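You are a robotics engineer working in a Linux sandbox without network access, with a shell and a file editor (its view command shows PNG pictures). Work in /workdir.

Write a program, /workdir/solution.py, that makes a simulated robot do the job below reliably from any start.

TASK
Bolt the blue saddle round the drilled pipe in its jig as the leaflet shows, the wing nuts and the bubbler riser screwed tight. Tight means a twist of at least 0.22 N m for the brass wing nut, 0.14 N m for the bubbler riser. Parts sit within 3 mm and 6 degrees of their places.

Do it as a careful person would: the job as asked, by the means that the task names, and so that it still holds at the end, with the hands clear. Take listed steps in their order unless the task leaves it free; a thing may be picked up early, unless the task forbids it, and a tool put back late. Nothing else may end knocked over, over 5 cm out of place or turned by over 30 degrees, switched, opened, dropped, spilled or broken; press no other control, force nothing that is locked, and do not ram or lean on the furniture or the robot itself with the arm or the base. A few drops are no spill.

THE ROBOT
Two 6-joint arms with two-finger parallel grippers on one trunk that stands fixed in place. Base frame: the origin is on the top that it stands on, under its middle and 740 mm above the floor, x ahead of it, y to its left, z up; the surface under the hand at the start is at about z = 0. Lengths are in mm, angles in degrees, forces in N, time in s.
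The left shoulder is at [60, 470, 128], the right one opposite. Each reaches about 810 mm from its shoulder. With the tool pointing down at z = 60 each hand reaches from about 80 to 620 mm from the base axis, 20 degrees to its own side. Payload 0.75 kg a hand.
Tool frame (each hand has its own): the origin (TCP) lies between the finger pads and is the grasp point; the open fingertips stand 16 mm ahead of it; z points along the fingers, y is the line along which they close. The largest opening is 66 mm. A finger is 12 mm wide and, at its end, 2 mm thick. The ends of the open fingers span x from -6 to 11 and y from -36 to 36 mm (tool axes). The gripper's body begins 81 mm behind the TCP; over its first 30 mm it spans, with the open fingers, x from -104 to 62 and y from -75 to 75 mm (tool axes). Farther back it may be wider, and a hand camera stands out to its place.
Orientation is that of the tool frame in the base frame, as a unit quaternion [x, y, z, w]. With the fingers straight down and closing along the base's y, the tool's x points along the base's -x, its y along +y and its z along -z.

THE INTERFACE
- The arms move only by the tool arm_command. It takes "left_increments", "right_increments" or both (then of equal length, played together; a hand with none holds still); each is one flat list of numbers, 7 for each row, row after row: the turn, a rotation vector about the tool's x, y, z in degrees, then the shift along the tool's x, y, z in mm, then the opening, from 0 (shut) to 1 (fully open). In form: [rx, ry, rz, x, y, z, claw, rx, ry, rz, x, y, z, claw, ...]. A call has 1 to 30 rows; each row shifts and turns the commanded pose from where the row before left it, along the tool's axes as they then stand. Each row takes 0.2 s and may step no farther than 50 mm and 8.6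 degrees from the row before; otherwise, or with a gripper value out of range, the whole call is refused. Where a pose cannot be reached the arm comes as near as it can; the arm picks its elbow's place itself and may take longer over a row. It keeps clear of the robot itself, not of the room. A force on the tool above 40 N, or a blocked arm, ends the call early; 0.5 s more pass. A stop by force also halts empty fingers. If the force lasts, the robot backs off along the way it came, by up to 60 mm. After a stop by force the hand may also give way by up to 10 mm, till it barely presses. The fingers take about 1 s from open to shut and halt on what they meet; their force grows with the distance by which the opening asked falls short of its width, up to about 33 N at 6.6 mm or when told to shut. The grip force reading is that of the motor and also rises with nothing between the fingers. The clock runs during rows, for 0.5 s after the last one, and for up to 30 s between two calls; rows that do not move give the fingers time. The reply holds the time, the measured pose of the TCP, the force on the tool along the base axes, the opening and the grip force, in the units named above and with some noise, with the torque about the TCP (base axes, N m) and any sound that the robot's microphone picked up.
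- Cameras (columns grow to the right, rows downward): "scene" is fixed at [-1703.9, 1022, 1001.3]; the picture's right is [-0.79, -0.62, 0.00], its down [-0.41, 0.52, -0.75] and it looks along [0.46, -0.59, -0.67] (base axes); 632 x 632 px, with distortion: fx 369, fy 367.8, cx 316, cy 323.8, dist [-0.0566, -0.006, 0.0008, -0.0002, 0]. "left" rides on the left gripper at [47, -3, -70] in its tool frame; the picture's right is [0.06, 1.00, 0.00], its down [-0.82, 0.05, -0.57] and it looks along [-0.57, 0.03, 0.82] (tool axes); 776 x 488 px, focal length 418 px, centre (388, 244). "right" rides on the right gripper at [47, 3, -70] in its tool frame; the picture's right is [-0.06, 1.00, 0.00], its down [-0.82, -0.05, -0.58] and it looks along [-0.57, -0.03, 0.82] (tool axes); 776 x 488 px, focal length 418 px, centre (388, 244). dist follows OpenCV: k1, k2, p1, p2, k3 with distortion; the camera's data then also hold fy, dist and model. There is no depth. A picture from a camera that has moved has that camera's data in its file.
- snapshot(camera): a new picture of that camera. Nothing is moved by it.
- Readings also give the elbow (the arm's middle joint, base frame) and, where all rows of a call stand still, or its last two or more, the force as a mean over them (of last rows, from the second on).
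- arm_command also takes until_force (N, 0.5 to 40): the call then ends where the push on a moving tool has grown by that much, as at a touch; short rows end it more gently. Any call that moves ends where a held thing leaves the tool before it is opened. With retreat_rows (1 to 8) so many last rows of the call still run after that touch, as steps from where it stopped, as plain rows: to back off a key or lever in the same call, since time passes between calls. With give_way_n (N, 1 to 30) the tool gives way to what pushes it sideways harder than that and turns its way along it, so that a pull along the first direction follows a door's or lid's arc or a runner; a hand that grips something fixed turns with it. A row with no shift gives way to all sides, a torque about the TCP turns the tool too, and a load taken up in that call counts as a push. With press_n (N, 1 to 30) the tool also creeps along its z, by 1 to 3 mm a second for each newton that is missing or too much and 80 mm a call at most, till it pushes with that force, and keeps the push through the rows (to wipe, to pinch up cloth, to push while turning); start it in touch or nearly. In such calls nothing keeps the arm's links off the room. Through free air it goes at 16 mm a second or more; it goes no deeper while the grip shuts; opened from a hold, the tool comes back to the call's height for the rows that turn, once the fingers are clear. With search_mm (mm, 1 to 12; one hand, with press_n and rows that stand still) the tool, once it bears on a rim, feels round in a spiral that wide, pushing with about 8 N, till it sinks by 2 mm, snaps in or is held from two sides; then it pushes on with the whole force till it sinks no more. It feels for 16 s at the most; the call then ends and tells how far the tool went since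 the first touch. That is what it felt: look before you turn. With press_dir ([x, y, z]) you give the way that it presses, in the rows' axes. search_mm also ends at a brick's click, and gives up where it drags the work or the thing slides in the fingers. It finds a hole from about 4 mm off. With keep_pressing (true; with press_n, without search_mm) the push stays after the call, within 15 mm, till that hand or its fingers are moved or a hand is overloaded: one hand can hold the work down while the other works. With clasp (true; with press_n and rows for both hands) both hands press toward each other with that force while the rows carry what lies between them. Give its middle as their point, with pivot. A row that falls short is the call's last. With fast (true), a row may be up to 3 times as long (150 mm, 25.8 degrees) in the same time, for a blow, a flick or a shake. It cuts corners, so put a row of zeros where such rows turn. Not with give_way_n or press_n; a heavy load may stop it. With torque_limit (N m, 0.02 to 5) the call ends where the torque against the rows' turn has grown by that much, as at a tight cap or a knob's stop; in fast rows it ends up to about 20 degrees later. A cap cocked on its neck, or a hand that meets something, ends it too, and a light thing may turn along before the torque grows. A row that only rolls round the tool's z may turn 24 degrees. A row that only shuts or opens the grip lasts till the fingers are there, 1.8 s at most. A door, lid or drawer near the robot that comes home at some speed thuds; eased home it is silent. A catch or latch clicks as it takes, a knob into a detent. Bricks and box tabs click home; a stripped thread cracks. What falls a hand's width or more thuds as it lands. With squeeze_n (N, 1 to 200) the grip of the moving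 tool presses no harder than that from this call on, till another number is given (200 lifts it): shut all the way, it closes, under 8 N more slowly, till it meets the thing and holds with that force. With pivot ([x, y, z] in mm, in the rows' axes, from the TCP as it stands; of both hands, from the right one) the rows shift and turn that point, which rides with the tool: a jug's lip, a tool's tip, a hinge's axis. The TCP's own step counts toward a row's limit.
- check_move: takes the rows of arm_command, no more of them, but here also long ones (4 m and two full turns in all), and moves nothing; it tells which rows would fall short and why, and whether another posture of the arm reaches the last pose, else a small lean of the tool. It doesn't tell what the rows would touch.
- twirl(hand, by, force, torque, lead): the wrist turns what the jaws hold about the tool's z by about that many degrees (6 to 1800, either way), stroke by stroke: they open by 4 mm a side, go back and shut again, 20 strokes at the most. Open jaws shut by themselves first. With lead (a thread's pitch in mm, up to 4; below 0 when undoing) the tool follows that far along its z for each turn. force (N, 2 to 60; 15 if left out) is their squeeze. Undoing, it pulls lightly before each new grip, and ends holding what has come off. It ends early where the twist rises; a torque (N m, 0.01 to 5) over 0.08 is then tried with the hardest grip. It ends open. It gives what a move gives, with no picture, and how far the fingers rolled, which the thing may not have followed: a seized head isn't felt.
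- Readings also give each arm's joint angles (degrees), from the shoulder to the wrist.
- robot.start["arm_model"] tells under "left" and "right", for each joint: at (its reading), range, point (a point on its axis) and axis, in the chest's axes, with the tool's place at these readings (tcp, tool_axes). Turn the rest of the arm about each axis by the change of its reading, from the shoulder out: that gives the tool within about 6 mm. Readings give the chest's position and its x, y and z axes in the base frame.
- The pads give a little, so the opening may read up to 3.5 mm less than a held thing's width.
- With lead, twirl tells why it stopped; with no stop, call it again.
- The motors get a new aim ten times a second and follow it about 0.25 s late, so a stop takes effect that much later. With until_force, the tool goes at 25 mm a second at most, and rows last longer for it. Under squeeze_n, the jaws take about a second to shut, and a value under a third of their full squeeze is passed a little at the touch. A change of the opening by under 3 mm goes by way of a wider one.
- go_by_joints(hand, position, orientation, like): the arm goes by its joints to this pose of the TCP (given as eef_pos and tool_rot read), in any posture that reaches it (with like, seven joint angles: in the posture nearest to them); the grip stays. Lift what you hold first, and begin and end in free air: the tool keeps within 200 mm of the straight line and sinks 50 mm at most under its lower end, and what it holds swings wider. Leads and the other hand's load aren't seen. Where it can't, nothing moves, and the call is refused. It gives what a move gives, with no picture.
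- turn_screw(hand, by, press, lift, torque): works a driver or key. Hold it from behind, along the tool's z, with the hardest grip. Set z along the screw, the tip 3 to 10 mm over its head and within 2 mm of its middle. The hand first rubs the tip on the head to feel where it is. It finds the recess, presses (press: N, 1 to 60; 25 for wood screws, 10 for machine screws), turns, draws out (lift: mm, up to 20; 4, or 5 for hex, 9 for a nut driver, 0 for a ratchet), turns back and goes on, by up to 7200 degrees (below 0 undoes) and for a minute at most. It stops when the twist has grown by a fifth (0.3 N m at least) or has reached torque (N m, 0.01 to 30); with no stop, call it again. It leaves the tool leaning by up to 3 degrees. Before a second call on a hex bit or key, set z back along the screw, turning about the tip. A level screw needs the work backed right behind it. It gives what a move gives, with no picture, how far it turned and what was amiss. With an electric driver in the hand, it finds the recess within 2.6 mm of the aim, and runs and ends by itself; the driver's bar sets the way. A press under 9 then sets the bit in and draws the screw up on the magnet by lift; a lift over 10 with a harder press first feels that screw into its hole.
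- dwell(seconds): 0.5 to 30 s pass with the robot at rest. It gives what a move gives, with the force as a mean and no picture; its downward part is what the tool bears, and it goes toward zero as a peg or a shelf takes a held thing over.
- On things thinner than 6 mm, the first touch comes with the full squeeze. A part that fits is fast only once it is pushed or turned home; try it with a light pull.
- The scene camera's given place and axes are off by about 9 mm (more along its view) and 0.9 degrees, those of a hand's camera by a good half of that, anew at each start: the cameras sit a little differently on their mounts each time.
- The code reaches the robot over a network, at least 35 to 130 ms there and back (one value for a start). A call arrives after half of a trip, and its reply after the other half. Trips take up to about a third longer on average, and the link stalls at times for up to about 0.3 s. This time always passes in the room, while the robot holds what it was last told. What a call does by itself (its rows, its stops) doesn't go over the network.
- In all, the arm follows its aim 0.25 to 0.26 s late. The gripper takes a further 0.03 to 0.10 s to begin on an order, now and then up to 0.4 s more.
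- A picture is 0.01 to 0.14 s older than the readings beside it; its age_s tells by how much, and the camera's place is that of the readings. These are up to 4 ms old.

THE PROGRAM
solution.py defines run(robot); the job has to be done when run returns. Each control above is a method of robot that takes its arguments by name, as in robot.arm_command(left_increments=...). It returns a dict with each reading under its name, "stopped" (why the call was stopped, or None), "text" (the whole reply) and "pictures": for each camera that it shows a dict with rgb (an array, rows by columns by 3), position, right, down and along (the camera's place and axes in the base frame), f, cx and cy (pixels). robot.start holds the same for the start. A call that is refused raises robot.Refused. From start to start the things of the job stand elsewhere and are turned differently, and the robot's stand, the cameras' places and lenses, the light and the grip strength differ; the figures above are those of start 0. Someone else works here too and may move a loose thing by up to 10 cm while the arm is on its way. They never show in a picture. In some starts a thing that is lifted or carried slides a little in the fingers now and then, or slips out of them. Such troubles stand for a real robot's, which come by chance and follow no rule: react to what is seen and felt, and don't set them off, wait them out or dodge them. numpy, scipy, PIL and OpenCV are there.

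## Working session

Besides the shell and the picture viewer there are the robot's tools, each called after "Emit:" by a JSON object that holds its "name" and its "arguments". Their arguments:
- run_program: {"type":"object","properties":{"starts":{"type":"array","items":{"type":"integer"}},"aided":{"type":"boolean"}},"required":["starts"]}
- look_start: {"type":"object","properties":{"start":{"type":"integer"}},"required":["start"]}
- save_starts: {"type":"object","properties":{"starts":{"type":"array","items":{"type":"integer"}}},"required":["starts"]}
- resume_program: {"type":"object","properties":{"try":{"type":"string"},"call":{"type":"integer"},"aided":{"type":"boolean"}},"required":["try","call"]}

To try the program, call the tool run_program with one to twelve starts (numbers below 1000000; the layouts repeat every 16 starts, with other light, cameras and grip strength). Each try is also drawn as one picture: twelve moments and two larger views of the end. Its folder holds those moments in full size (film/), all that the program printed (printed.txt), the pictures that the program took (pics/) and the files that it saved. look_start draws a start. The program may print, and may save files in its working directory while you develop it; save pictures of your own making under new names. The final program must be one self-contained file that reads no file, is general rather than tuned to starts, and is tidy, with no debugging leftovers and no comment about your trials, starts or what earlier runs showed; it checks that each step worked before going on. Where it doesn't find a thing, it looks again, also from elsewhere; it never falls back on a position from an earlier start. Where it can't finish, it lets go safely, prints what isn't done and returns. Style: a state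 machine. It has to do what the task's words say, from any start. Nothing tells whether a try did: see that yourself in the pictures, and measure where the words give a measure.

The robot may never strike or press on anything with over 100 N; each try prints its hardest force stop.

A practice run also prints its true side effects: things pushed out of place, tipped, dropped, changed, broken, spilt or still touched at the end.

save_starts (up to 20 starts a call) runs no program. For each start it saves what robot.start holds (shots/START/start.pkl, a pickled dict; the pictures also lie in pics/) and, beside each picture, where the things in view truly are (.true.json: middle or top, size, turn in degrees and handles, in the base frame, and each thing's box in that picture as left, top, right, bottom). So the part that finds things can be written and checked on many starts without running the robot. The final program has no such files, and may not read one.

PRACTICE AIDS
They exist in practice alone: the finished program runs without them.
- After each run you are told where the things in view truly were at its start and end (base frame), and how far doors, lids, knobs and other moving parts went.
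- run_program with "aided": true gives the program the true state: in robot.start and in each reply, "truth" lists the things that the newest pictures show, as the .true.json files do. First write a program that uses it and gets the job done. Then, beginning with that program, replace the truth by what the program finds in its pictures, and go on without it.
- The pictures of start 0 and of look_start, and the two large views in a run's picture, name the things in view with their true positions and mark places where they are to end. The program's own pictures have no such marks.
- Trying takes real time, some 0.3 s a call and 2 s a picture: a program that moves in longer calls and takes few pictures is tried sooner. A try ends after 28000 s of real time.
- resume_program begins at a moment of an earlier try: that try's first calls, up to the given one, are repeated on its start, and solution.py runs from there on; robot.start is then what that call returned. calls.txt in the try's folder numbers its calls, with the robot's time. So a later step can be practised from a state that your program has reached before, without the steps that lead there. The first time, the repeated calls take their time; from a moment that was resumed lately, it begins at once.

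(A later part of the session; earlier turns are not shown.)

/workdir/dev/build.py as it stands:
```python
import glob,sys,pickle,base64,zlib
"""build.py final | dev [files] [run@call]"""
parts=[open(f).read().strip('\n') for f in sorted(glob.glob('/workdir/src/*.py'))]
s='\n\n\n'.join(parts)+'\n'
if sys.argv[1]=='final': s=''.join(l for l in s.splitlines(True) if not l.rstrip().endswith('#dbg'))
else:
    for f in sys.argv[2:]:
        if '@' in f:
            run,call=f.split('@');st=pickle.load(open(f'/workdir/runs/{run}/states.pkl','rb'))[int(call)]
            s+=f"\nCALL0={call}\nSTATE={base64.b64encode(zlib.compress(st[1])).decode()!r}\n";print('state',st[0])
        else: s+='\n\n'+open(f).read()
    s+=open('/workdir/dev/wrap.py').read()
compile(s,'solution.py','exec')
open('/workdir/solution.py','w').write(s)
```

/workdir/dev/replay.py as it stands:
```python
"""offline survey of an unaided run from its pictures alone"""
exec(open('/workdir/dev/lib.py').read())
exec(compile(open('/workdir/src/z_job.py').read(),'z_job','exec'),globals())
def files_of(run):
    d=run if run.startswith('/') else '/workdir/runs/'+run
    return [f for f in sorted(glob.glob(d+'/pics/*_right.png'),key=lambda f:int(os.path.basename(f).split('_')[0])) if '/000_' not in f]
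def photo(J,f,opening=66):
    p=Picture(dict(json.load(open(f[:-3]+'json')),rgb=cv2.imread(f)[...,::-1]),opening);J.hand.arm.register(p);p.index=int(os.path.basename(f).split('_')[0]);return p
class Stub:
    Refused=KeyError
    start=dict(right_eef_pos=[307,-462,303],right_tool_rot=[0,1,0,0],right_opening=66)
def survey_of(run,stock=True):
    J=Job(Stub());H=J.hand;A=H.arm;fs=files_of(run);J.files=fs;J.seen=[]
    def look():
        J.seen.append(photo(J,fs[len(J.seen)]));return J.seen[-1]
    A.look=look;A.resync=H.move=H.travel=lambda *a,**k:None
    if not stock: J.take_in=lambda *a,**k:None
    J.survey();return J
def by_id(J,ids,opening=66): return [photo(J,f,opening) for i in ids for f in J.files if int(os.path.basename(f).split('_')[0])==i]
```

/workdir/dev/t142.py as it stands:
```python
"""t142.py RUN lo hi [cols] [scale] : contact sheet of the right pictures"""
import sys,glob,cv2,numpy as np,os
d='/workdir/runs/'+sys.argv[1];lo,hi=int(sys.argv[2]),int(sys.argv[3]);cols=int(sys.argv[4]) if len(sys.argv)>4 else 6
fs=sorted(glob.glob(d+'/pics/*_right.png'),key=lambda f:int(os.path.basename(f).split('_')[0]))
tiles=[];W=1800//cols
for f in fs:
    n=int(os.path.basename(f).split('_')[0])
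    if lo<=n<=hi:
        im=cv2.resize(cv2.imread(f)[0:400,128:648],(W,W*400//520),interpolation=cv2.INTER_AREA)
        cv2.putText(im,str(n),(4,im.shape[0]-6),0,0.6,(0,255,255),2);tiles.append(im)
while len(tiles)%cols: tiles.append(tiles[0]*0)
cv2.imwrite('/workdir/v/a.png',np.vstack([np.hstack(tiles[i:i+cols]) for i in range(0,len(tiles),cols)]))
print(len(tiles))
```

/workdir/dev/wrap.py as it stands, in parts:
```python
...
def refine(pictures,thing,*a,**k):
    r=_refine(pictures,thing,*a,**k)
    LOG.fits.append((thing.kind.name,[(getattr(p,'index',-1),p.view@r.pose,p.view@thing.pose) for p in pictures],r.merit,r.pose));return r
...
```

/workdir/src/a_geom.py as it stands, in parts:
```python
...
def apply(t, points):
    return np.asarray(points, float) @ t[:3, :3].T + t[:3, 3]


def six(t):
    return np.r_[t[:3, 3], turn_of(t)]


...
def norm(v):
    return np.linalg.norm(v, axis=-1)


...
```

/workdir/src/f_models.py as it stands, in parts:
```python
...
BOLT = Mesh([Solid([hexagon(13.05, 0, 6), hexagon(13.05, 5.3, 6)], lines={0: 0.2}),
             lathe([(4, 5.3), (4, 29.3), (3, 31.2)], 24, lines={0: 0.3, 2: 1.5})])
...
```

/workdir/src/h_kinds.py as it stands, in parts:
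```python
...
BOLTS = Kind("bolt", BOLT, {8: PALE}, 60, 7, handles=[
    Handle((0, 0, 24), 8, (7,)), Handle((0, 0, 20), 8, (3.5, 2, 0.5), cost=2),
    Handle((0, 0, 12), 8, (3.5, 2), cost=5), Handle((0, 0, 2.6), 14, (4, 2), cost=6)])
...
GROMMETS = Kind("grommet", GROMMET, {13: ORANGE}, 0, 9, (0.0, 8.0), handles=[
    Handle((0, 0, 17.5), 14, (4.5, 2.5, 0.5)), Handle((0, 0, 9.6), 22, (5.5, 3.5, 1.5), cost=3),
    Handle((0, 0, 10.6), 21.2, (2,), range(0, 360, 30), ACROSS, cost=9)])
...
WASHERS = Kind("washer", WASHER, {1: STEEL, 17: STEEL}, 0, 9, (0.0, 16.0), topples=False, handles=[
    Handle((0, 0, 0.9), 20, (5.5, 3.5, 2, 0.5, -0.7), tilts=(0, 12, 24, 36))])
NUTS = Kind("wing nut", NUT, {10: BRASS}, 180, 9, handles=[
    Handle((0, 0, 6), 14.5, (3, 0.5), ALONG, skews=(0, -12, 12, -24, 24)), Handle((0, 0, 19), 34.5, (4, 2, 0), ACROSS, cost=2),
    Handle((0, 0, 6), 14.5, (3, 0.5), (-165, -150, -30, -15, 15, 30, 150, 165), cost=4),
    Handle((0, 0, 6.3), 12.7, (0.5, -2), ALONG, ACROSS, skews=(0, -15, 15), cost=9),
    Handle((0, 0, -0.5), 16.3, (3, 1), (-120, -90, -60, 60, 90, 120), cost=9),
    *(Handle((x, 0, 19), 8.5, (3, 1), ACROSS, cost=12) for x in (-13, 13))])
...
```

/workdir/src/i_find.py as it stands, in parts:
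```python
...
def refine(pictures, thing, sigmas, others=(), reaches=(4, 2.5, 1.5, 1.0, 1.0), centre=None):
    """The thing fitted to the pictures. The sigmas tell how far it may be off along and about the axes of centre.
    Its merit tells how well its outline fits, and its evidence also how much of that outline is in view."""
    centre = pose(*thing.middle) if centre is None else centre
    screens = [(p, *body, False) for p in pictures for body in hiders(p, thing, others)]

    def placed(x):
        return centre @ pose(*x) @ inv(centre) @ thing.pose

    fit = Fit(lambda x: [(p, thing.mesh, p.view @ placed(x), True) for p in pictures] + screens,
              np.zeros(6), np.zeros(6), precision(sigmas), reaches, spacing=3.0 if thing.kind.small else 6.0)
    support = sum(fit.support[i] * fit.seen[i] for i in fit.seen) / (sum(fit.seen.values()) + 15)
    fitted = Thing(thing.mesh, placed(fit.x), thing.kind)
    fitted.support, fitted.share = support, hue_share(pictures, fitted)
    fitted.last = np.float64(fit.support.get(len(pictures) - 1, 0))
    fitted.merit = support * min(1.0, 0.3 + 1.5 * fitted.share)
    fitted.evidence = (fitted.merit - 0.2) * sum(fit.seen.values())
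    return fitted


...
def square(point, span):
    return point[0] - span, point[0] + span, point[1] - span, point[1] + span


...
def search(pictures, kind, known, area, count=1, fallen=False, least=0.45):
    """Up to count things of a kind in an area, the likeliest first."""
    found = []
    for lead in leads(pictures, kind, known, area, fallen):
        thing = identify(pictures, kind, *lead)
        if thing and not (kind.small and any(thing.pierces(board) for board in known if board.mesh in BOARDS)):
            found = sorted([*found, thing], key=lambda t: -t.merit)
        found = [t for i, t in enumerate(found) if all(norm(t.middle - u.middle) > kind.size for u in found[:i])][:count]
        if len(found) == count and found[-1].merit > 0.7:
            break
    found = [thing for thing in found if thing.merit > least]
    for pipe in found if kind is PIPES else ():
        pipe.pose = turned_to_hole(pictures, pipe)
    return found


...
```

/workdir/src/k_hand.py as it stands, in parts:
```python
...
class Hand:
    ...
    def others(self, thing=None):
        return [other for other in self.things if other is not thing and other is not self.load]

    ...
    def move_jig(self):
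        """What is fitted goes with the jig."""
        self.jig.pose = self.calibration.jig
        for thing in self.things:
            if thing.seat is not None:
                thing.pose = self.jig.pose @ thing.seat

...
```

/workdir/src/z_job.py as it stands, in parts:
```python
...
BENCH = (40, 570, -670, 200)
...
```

```bash
cd /workdir; cat > dev/t144.py <<'E'
exec(open('/workdir/dev/replay.py').read())
import contextlib
with contextlib.redirect_stdout(io.StringIO()): J=survey_of('040_start2014')
H=J.hand
b=next(t for t in H.things if t.kind is BOLTS);b.seat=J.steps[0].seat;H.move_jig()
P=by_id(J,[95,98,100,102,104,107,109,111,113,116,118,121,123])
for t in search(P,BOLTS,H.things,BENCH,5,True,0.3):
    g=apply(t.pose,BOLT.points)[:,2].min()<2
    print('hint',six(t.pose),round(t.merit,2),round(t.share,2),'rank',round((t.merit+.07*g)*(.5+t.share),2))
for t in search(by_id(J,[127,130,134]),BOLTS,H.things,square(b.middle,27),1,True,0.1): print('near',six(t.pose),round(t.merit,2))
print(BOLTS.size,NUTS.size,WASHERS.size)
E
python3 dev/t144.py; python3 - <<'E'
p='/workdir/src/i_find.py';s=open(p).read()
a='''    """Up to count things of a kind in an area, the likeliest first."""
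    found = []
'''
b='''    """Up to count things of a kind in an area, other than the known ones, the likeliest first."""
    found, fellows = [], [thing for thing in known if thing.kind is kind]
'''
c='''        found = [t for i, t in enumerate(found) if all(norm(t.middle - u.middle) > kind.size for u in found[:i])][:count]
'''
d='''        found = [t for i, t in enumerate(found)
                 if all(norm(t.middle - u.middle) > kind.size for u in fellows + found[:i])][:count]
'''
assert a in s and c in s
open(p,'w').write(s.replace(a,b).replace(c,d))
E
echo AFTER; python3 dev/t144.py; grep -n 'search(' src/*.py
```

```text
hint [ 342.16 -184.08   34.28    0.27    2.24    0.26] 0.68 0.91 rank 0.96
hint [214.51 191.83   0.     7.55   0.78  25.63] 0.52 0.74 rank 0.73
hint [ 262.28 -184.68   34.52   11.67   10.76   -0.19] 0.48 0.93 rank 0.68
hint [ 194.78 -625.56   -0.43   -7.63    8.7    -5.18] 0.43 0.51 rank 0.5
hint [ 167.51 -500.2     4.74  -84.61   50.07   46.55] 0.39 0.6 rank 0.51
near [ 343.41 -184.76   34.45   -0.89   -0.06   20.54] 0.64
17.32418829267334 18.990853061408274 10.04041831797859
AFTER
hint [214.51 191.83   0.     7.55   0.78  25.63] 0.52 0.74 rank 0.73
hint [ 262.28 -184.68   34.52   11.67   10.76   -0.19] 0.48 0.93 rank 0.68
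hint [ 194.78 -625.56   -0.43   -7.63    8.7    -5.18] 0.43 0.51 rank 0.5
hint [ 167.51 -500.2     4.74  -84.61   50.07   46.55] 0.39 0.6 rank 0.51
hint [ 167.97 -450.94    4.71  -90.5    45.21   46.9 ] 0.38 0.56 rank 0.48
near [ 341.67 -179.26   15.98    0.03   -0.13   29.01] 0.47
17.32418829267334 18.990853061408274 10.04041831797859
src/c_view.py:158:    def search(self, poses, shifts, spread):
src/e_arm.py:164:                parted = re.search(r"row (\d+).*left the tool", str(self.reply["stopped"]))
src/g_calib.py:49:        found = picture.camera @ outline.search(poses, shifts, 4)[0]
src/g_calib.py:68:            start = gap(outline.search(poses, grid(*[np.linspace(-span, span, 31)] * 2, [0]), 4)[0], expected)
src/i_find.py:193:def search(pictures, kind, known, area, count=1, fallen=False, least=0.45):
src/k_hand.py:137:                slid, clarity = outline.search([swung], shifts, 4)
src/z_job.py:57:        found = search(pictures, kind, things, BENCH, missing, fallen, 0.55) if missing else []
src/z_job.py:69:        hints = search(pictures, kind, hand.things, area, 5, True, least)
src/z_job.py:73:            found += search(near, kind, hand.things, square(hint.middle, 10 + kind.size), 1, True, 0.5)
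```

```bash
cd /workdir; python3 dev/t142.py 040_start2011 60 620 11; cp v/a.png v/b.png; python3 dev/t142.py 039_start2005 60 640 12
```

```text
121
132
```

View /workdir/v/b.png

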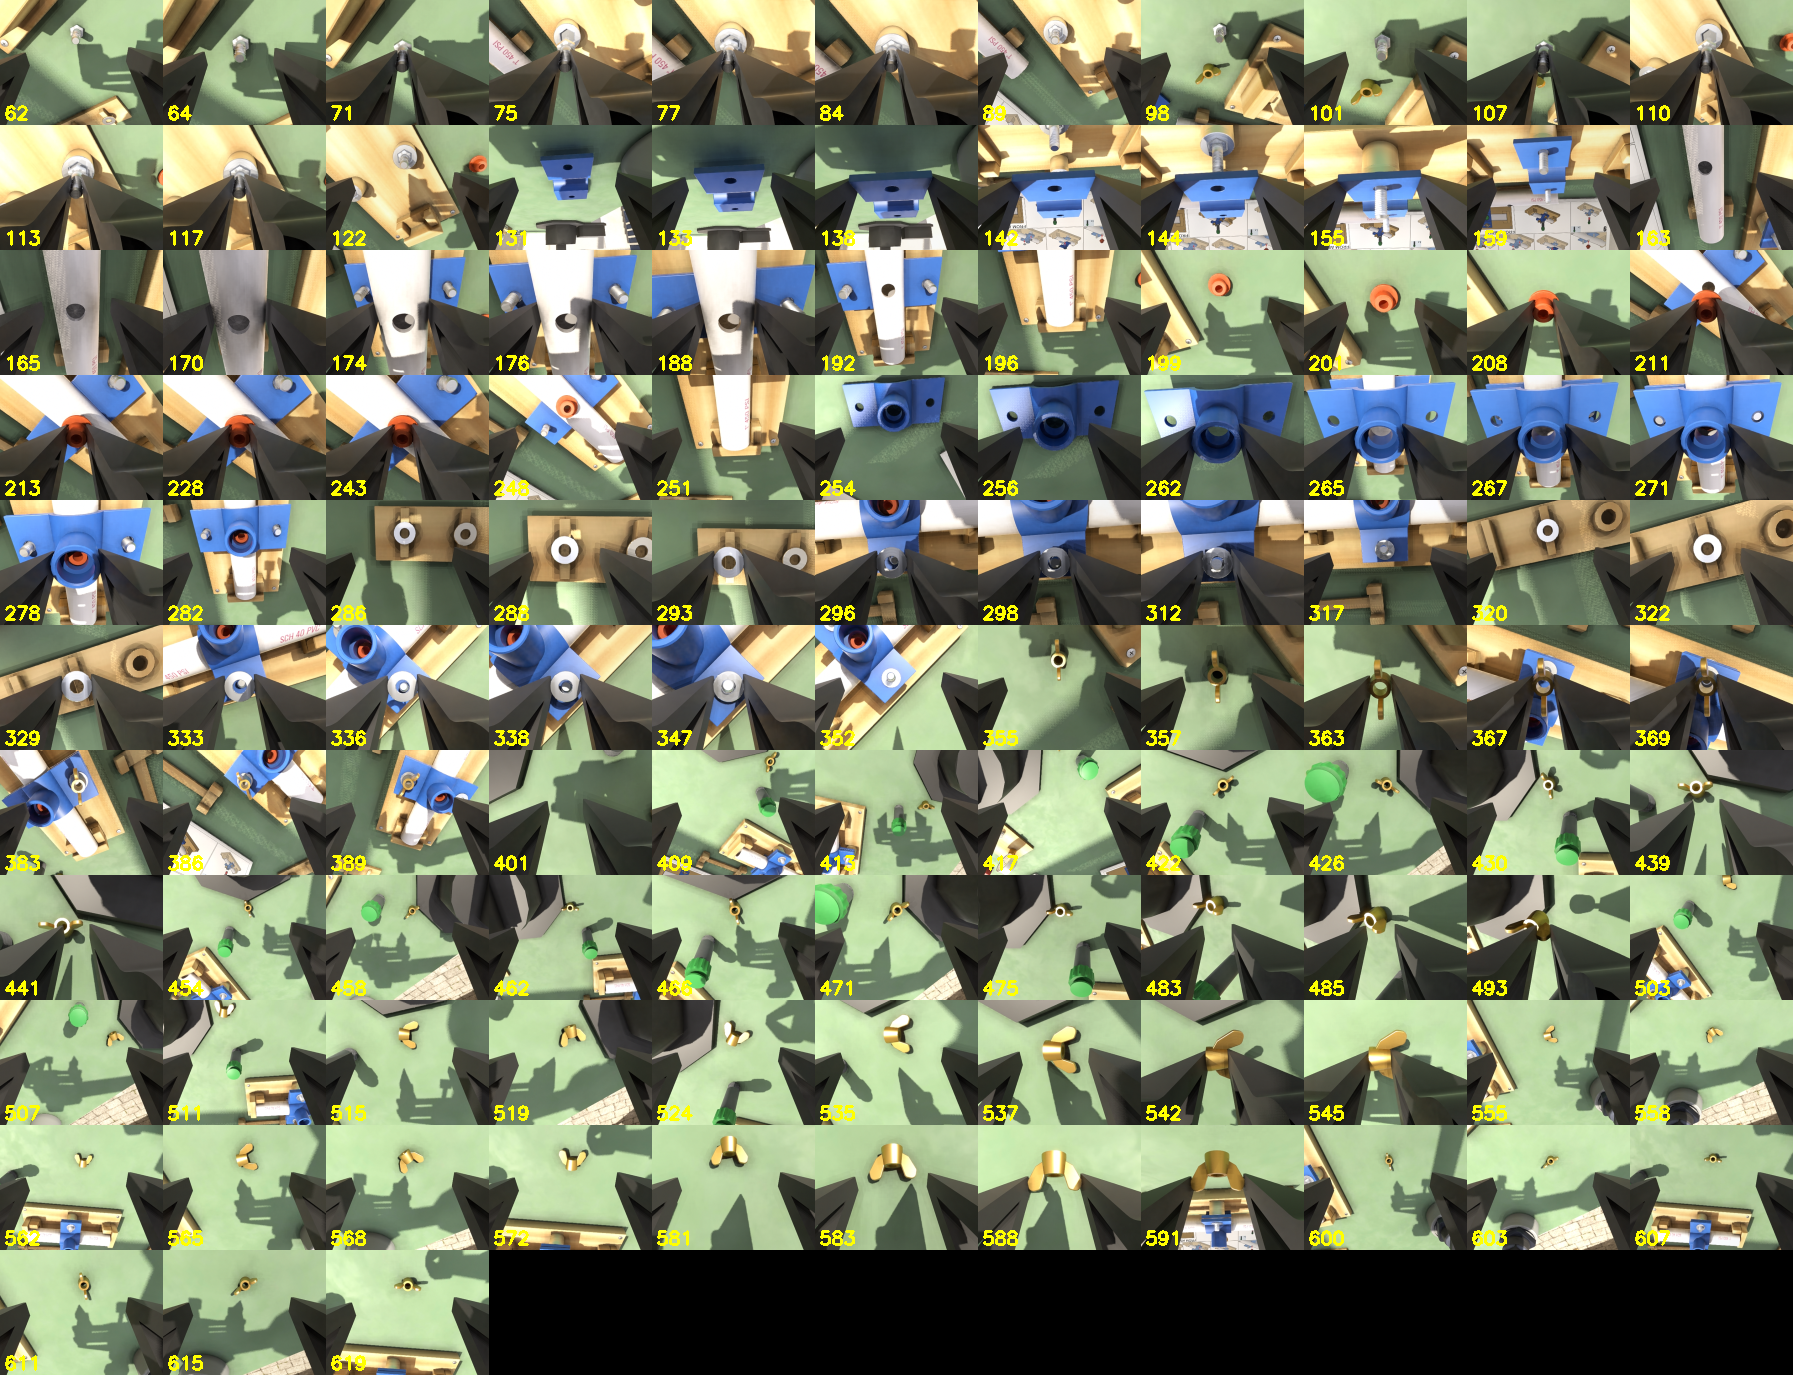

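View /workdir/v/a.png

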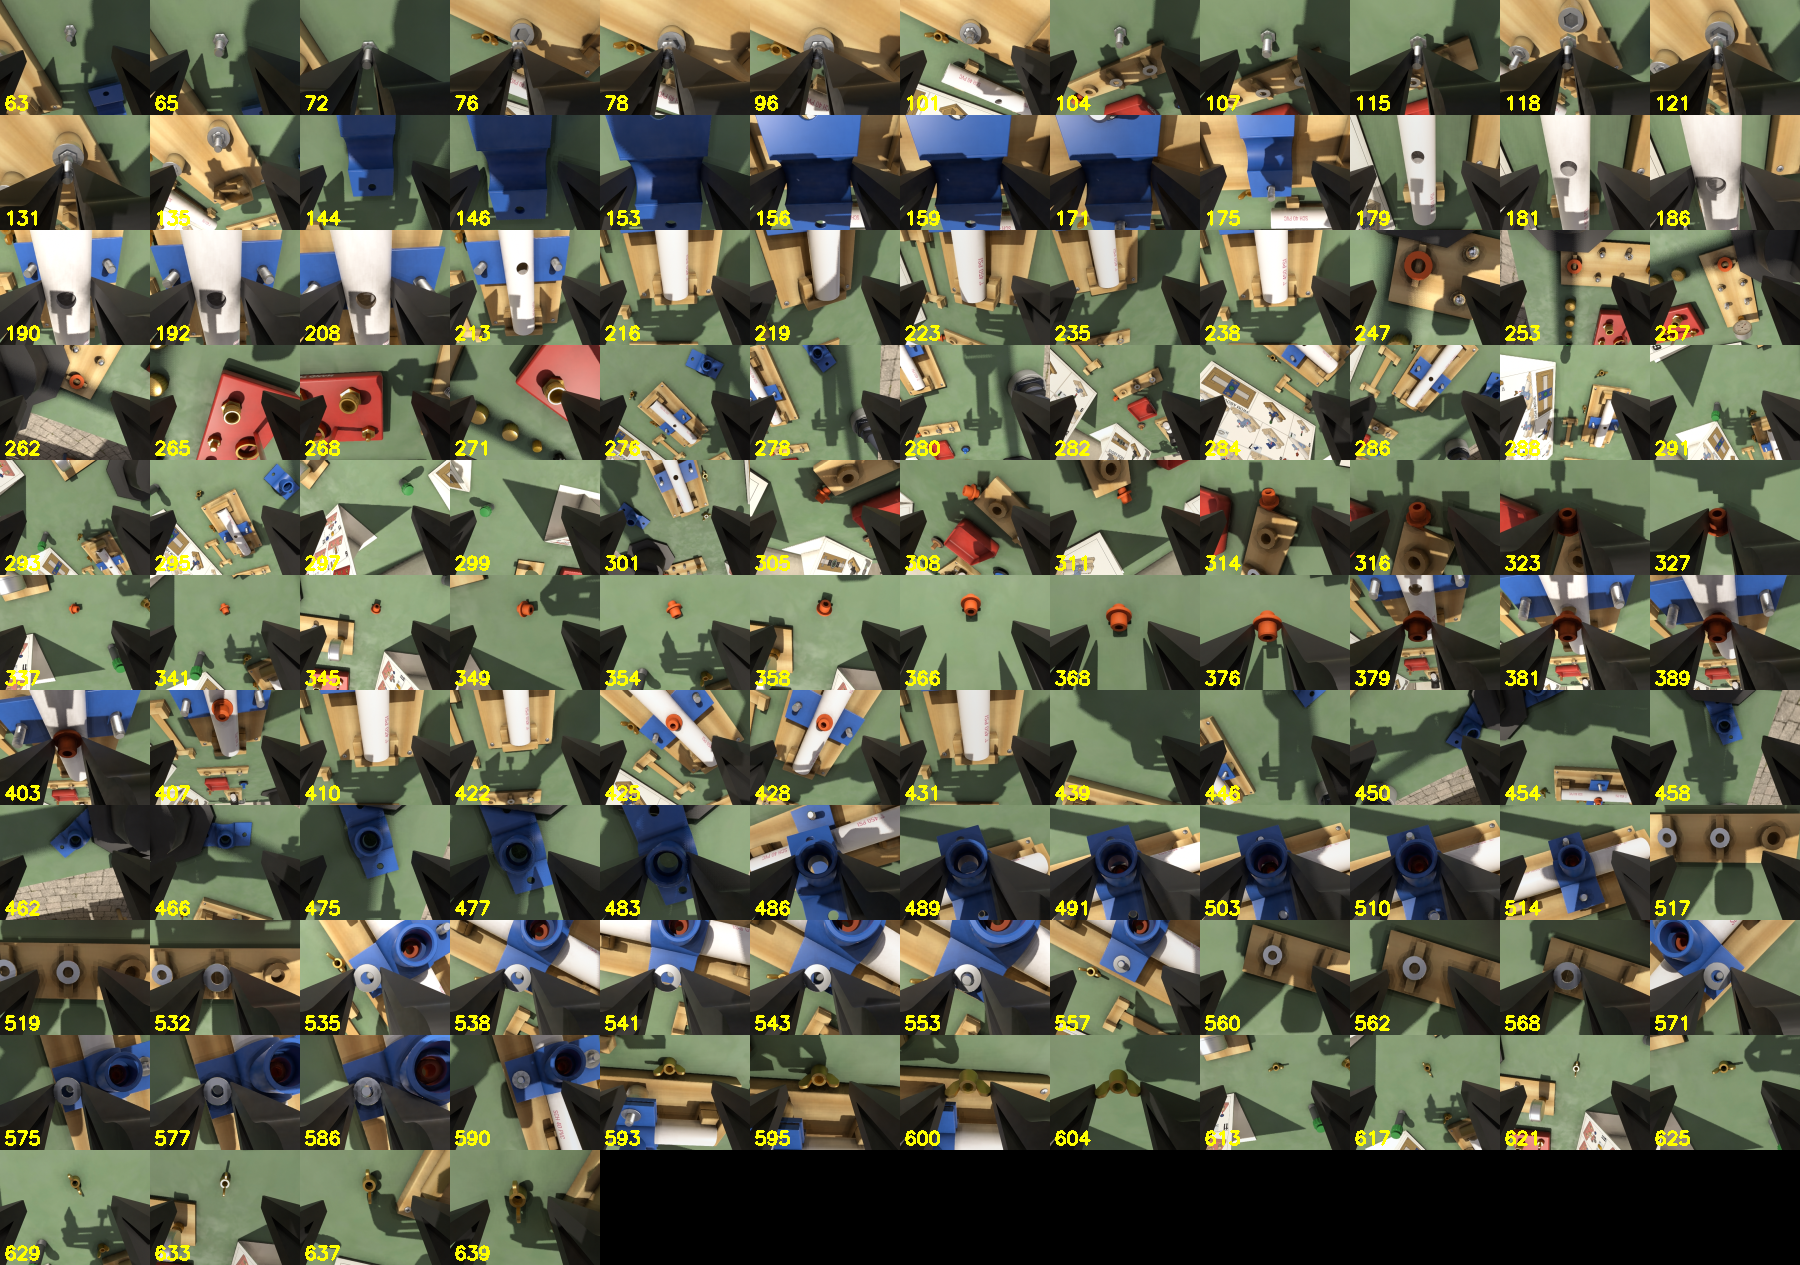

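```bash
cd /workdir; for d in runs/03[3-8]_start*; do if [ -f $d/out.txt ]; then n=$(grep -c 'found ' $d/out.txt); if [ $n -gt 9 ]; then echo $d; grep 'found ' $d/out.txt | tail -n +10 | grep -v 'pipe rest' | sed 's/np.float64//g;s/array//g' | cut -c1-140 | head -3; grep -B1 -m2 'is not where' $d/out.txt | cut -c1-100; fi; fi; done; cat > dev/t145.py <<'E'
exec(open('/workdir/dev/replay.py').read())
import contextlib
with contextlib.redirect_stdout(io.StringIO()): J=survey_of('039_start2005')
H=J.hand
g=next(t for t in H.things if t.kind is GROMMETS);print(six(g.pose),g.merit)
s=refine(by_id(J,[247]),g,(3,3,1,4,4,8),H.others(g),(8,6,4,2.5,1.5,1,1));print(s.merit,s.last)
for t in search(J.seen,GROMMETS,H.others(g),BENCH,5,True,0.3): print(six(t.pose),round(t.merit,2),t.share)
for t in search(by_id(J,[253,257,262]),GROMMETS,H.others(g),square(g.middle,135),5,True,0.2): print('near',six(t.pose),round(t.merit,2),t.share)
E
python3 dev/t145.py
```

```text
runs/033_start44
  found lower saddle half [(([ 113.07, -207.8 ,   -0.48,    0.39,    0.13,   25.22]), 0, (0.87))]
runs/033_start47
  found washer [(([ 447.76, -497.13,   -0.26,   -0.1 ,    0.01,   -1.94]), 0, (0.86))]
  found wing nut [(([ 439.88, -503.69,   -0.26,   -0.08,   -0.07,   -0.12]), 0, (0.81))]
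  found wing nut [(([ 298.8 , -507.64,   -0.32,   -0.18,   -0.04,   44.75]), 0, (0.83))]
runs/033_start51
  found grommet [(([231.66,  31.78,  -0.22,   0.3 ,  -0.19,  -0.37]), 0, (0.76))]
  found grommet [(([ 354.65, -523.88,   15.38, -108.5 ,   42.39,   20.93]), 115, (0.88))]
  found grommet [(([ 366.55, -517.73,    3.81,  -60.31,  -26.9 ,  120.93]), 53, (0.84))]
  pick 2 True 0.33 0.03 [ 0.02  0.11 -0.16  0.31 -0.02 -0.89]
TROUBLE the grommet is not where it was
runs/033_start55
  found wing nut [(([ 292.27, -535.46,    0.11,   -0.19,   -0.23,   64.09]), 0, (0.79))]
  pick 16 True 0.02 0.05 [ -2.53   2.21  -0.01  -0.14  -0.3  -14.03]
TROUBLE the wing nut is not where it was
runs/033_start68
  found bolt [(([375.14,  17.24,  -0.84,  -0.05,   0.  ,   3.66]), (0.56))]
  found bolt [(([ 259.64, -180.69,   46.91, -147.66,  -70.75,  -10.87]), 162, (0.53))]
  found bolt [(([ 259.64, -180.69,   46.91, -147.66,  -70.75,  -10.87]), 162, (0.53)), (([ 259.12, -180.87,   46.83, -143.98,  -68.17,  -20.
  pick 16 True 0.03 0.09 [-1.32 -2.1  -0.4  -0.    0.27  0.06]
TROUBLE the lower saddle half is not where it was
runs/034_start16
  found pipe [(([ 486.44, -125.47,   14.73, -127.5 , -127.06,    0.  ]), 180, (0.8))]
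  found pipe []
  found pipe []
  pick 16 True 0.23 0.23 [-0.37  1.14 -0.23  0.16  1.5  -0.04]
TROUBLE the pipe is not where it was
--
  pick 16 True 0.08 0.14 [ 0.93 -0.91 -0.03  0.04 -0.39  0.32]
TROUBLE the bubbler riser is not where it was
runs/034_start73
  found grommet [(([108.74, -49.2 ,  -0.75,   0.45,   0.05,  -2.92]), 0, (0.8))]
  pick 16 True 0.01 0.03 [ 1.2   0.55 -0.    0.01 -0.01 -0.09]
TROUBLE the grommet is not where it was
runs/034_start74
  found wing nut [(([ 410.27, -552.33,    0.37,   -0.04,   -0.03,   89.56]), 0, (0.8))]
  found wing nut [(([ 237.63, -538.61,    0.29,   -0.29,   -0.07,   90.98]), 0, (0.8))]
  pick 16 True 0.04 0.08 [ -3.48   1.16  -0.03   0.06   0.18 -14.78]
TROUBLE the wing nut is not where it was
runs/034_start75
  found lower saddle half [(([174.46,  42.62,  -0.6 ,  -0.08,  -0.02,  12.78]), 0, (0.79))]
  found wing nut [(([  73.73, -191.04,   -0.02,    0.06,    0.04,   25.7 ]), 0, (0.72))]
  pick 16 True 0.01 0.02 [0.91 0.41 0.1  0.09 0.08 1.77]
TROUBLE the lower saddle half is not where it was
runs/035_start1012
  found wing nut [(([ 104.99, -234.64,   -0.01,    0.12,   -0.03,   -0.25]), 0, (0.88))]
runs/036_start1024
runs/036_start1026
  found wing nut [(([ 295.05, -392.48,   -0.75,    0.01,   -0.2 ,  124.9 ]), 0, (0.78))]
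  found bubbler riser [(([ 378.86, -475.86,   -0.44,    0.1 ,    0.18,    0.53]), 0, (0.64))]
  pick 16 True 0.0 0.01 [-0.2   0.02 -0.01  0.   -0.    0.02]
TROUBLE the wing nut is not where it was
runs/036_start1029
  found grommet [(([  73.9 , -622.09,    3.99,  -55.67,   19.03,   36.17]), (0.64))]
  found grommet []
  found grommet [(([433.25, 105.48,   2.74, -26.34,  48.47, -56.52]), 53, (0.75))]
  pick 16 True 0.32 0.33 [-0.59  2.35 -1.4  10.94  0.68 -1.08]
TROUBLE the grommet is not where it was
runs/036_start1036
  found bolt []
  found bolt [(([409.9 ,  83.79,  -1.62,  -0.05,   0.2 ,  -5.53]), 0, (0.64))]
  found saddle outlet [(([ 281.11, -525.72,   -0.6 ,   -0.18,    0.04,   76.81]), 0, (0.75))]
runs/036_start1039
  found bolt [(([425.28,  89.36,  -0.52,  -1.75,  -0.97,  35.16]), (0.57))]
  found grommet [(([ 470.91,   18.12,   19.16, -177.98,    5.14,   -1.73]), 178, (0.69))]
  found grommet [(([ 499.04,   37.81,   17.87, -132.3 ,  -75.73,   52.42]), 138, (0.65))]
  pick 2 True 0.4 0.02 [ 0.    0.07  0.1   0.43  0.   -1.41]
TROUBLE the grommet is not where it was
runs/037_start1040
  found lower saddle half [(([ 152.39, -174.96,   -0.36,    0.03,   -0.14,  147.01]), 0, (0.88))]
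  found grommet [(([ 137.77,   89.62,    2.69,   19.38,   68.66, -142.45]), 52, (0.75))]
  found grommet [(([ 294.02, -185.64,   74.44, -152.95,   73.61,   -4.32]), 169, (0.76))]
  pick 16 True 0.0 0.0 [ 0.05  0.21  0.02 -0.   -0.    0.03]
TROUBLE the grommet is not where it was
--
  pick 16 True 0.17 0.24 [-0.36  0.88  0.52 -1.17 -0.39 -3.51]
TROUBLE the grommet is not where it was
runs/037_start1042
  found grommet [(([  95.04, -171.46,    0.06,    0.15,   -0.08,   -0.17]), 0, (0.76))]
runs/037_start1045
  found grommet []
  found grommet [(([433.13, 105.09,   2.31, -16.92,  51.1 , -36.15]), 53, (0.72))]
  found grommet [(([ 318.61, -521.3 ,    4.11,  -49.22,   20.98,   34.83]), 53, (0.77))]
  pick 16 True 0.2 0.2 [-0.83  0.49  0.16 -0.05  0.21  0.9 ]
TROUBLE the grommet is not where it was
runs/038_start1048
  found bolt [(([ 349.25, -189.07,   44.2 ,   73.26,  -54.18,   -1.51]), 91, (0.7))]
  found bolt [(([ 349.25, -189.07,   44.2 ,   73.26,  -54.18,   -1.51]), 91, (0.7))]
  found saddle outlet [(([ 224.92, -393.17,   -0.43,   -0.18,   -0.02,   75.73]), 0, (0.85))]
  pick 2 True 0.34 0.3 [-0.03 -0.82  0.1   3.22  3.55 -5.86]
TROUBLE the bolt is not where it was
--
  pick 2 True 0.38 0.05 [ 0.   -0.01  0.03 -0.   -0.01  0.  ]
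TROUBLE the saddle outlet is not where it was
runs/038_start1049
runs/038_start1050
  found wing nut [(([ 422.75, -581.82,   -0.34,    0.01,   -0.02,   90.35]), 0, (0.78))]
runs/038_start1051
  found grommet [(([ 189.93, -124.31,   -0.99,    0.2 ,   -0.08,    1.32]), 0, (0.8))]
  found wing nut [(([ 319.29, -490.99,   -0.16,   -0.11,   -0.02,   71.3 ]), 0, (0.8))]
runs/038_start1052
  found lower saddle half [(([ 150.97, -209.97,   -0.41,    0.3 ,   -0.44,  169.02]), 0, (0.88))]
[  76.6  -600.09    7.69    0.     -0.01   -0.07] 0.5948287605689265
0.2322263689174011 0.23965096028888908
[  76.6  -600.09    7.69    0.     -0.01   -0.07] 0.59 0.825657807493317
[  76.09 -620.45    4.11  -56.13    0.5    10.51] 0.59 0.7960810299500957
[447.36 120.2   15.35  37.16 132.19 -77.39] 0.53 0.5876183918786483
[422.96 181.99  14.51  56.04 128.52 -85.4 ] 0.35 0.39733325984976076
[349.23 163.07  13.93 -99.74  52.09  13.33] 0.34 0.44034915976204214
near [ 161.74 -746.16   13.83 -115.76   33.78   25.9 ] 0.44 0.4672719586396484
near [ 192.84 -745.54   15.46 -113.41   37.81   22.22] 0.41 0.44225806907194043
near [  63.04 -614.86    5.44  -52.78   26.64  -33.98] 0.38 0.647162144268891
near [ 118.93 -555.18    4.47    7.23   66.08 -104.93] 0.21 0.1406113773498282
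```

```bash
cd /workdir; grep -n -B4 -A8 'TROUBLE' src/z_job.py
```

```text
31-            print('>>', state.__name__, self.step and self.step.kind.name, self.hand.arm.reply['time_s'])  #dbg
32-            try:
33-                state = state()
34-            except self.mishaps as trouble:
35:                print('TROUBLE', trouble)  #dbg
36-                self.trouble, self.setbacks = trouble, self.setbacks + 1
37-                if isinstance(trouble, Gone):
38-                    self.astray[trouble.thing.kind] = trouble.thing
39-                    self.vain.append(trouble.thing.middle)
40-                state = self.recover if self.setbacks < PATIENCE else self.give_up
41-
42-    def step_for(self, kind):
43-        return next(step for step in self.steps if step.kind is kind)
```

```bash
cd /workdir; sed -i "s/print('TROUBLE', trouble)  #dbg/print(\"Setback:\", trouble)/" src/z_job.py; python3 dev/build.py final; diff keep/solution_039.py solution.py; cp -r src keep/src_041; cp solution.py keep/solution_041.py
```

```text
1347,1348c1347,1348
<     """Up to count things of a kind in an area, the likeliest first."""
<     found = []
---
>     """Up to count things of a kind in an area, other than the known ones, the likeliest first."""
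>     found, fellows = [], [thing for thing in known if thing.kind is kind]
1353c1353,1354
<         found = [t for i, t in enumerate(found) if all(norm(t.middle - u.middle) > kind.size for u in found[:i])][:count]
---
>         found = [t for i, t in enumerate(found)
>                  if all(norm(t.middle - u.middle) > kind.size for u in fellows + found[:i])][:count]
2032a2034
>                 print("Setback:", trouble)
```

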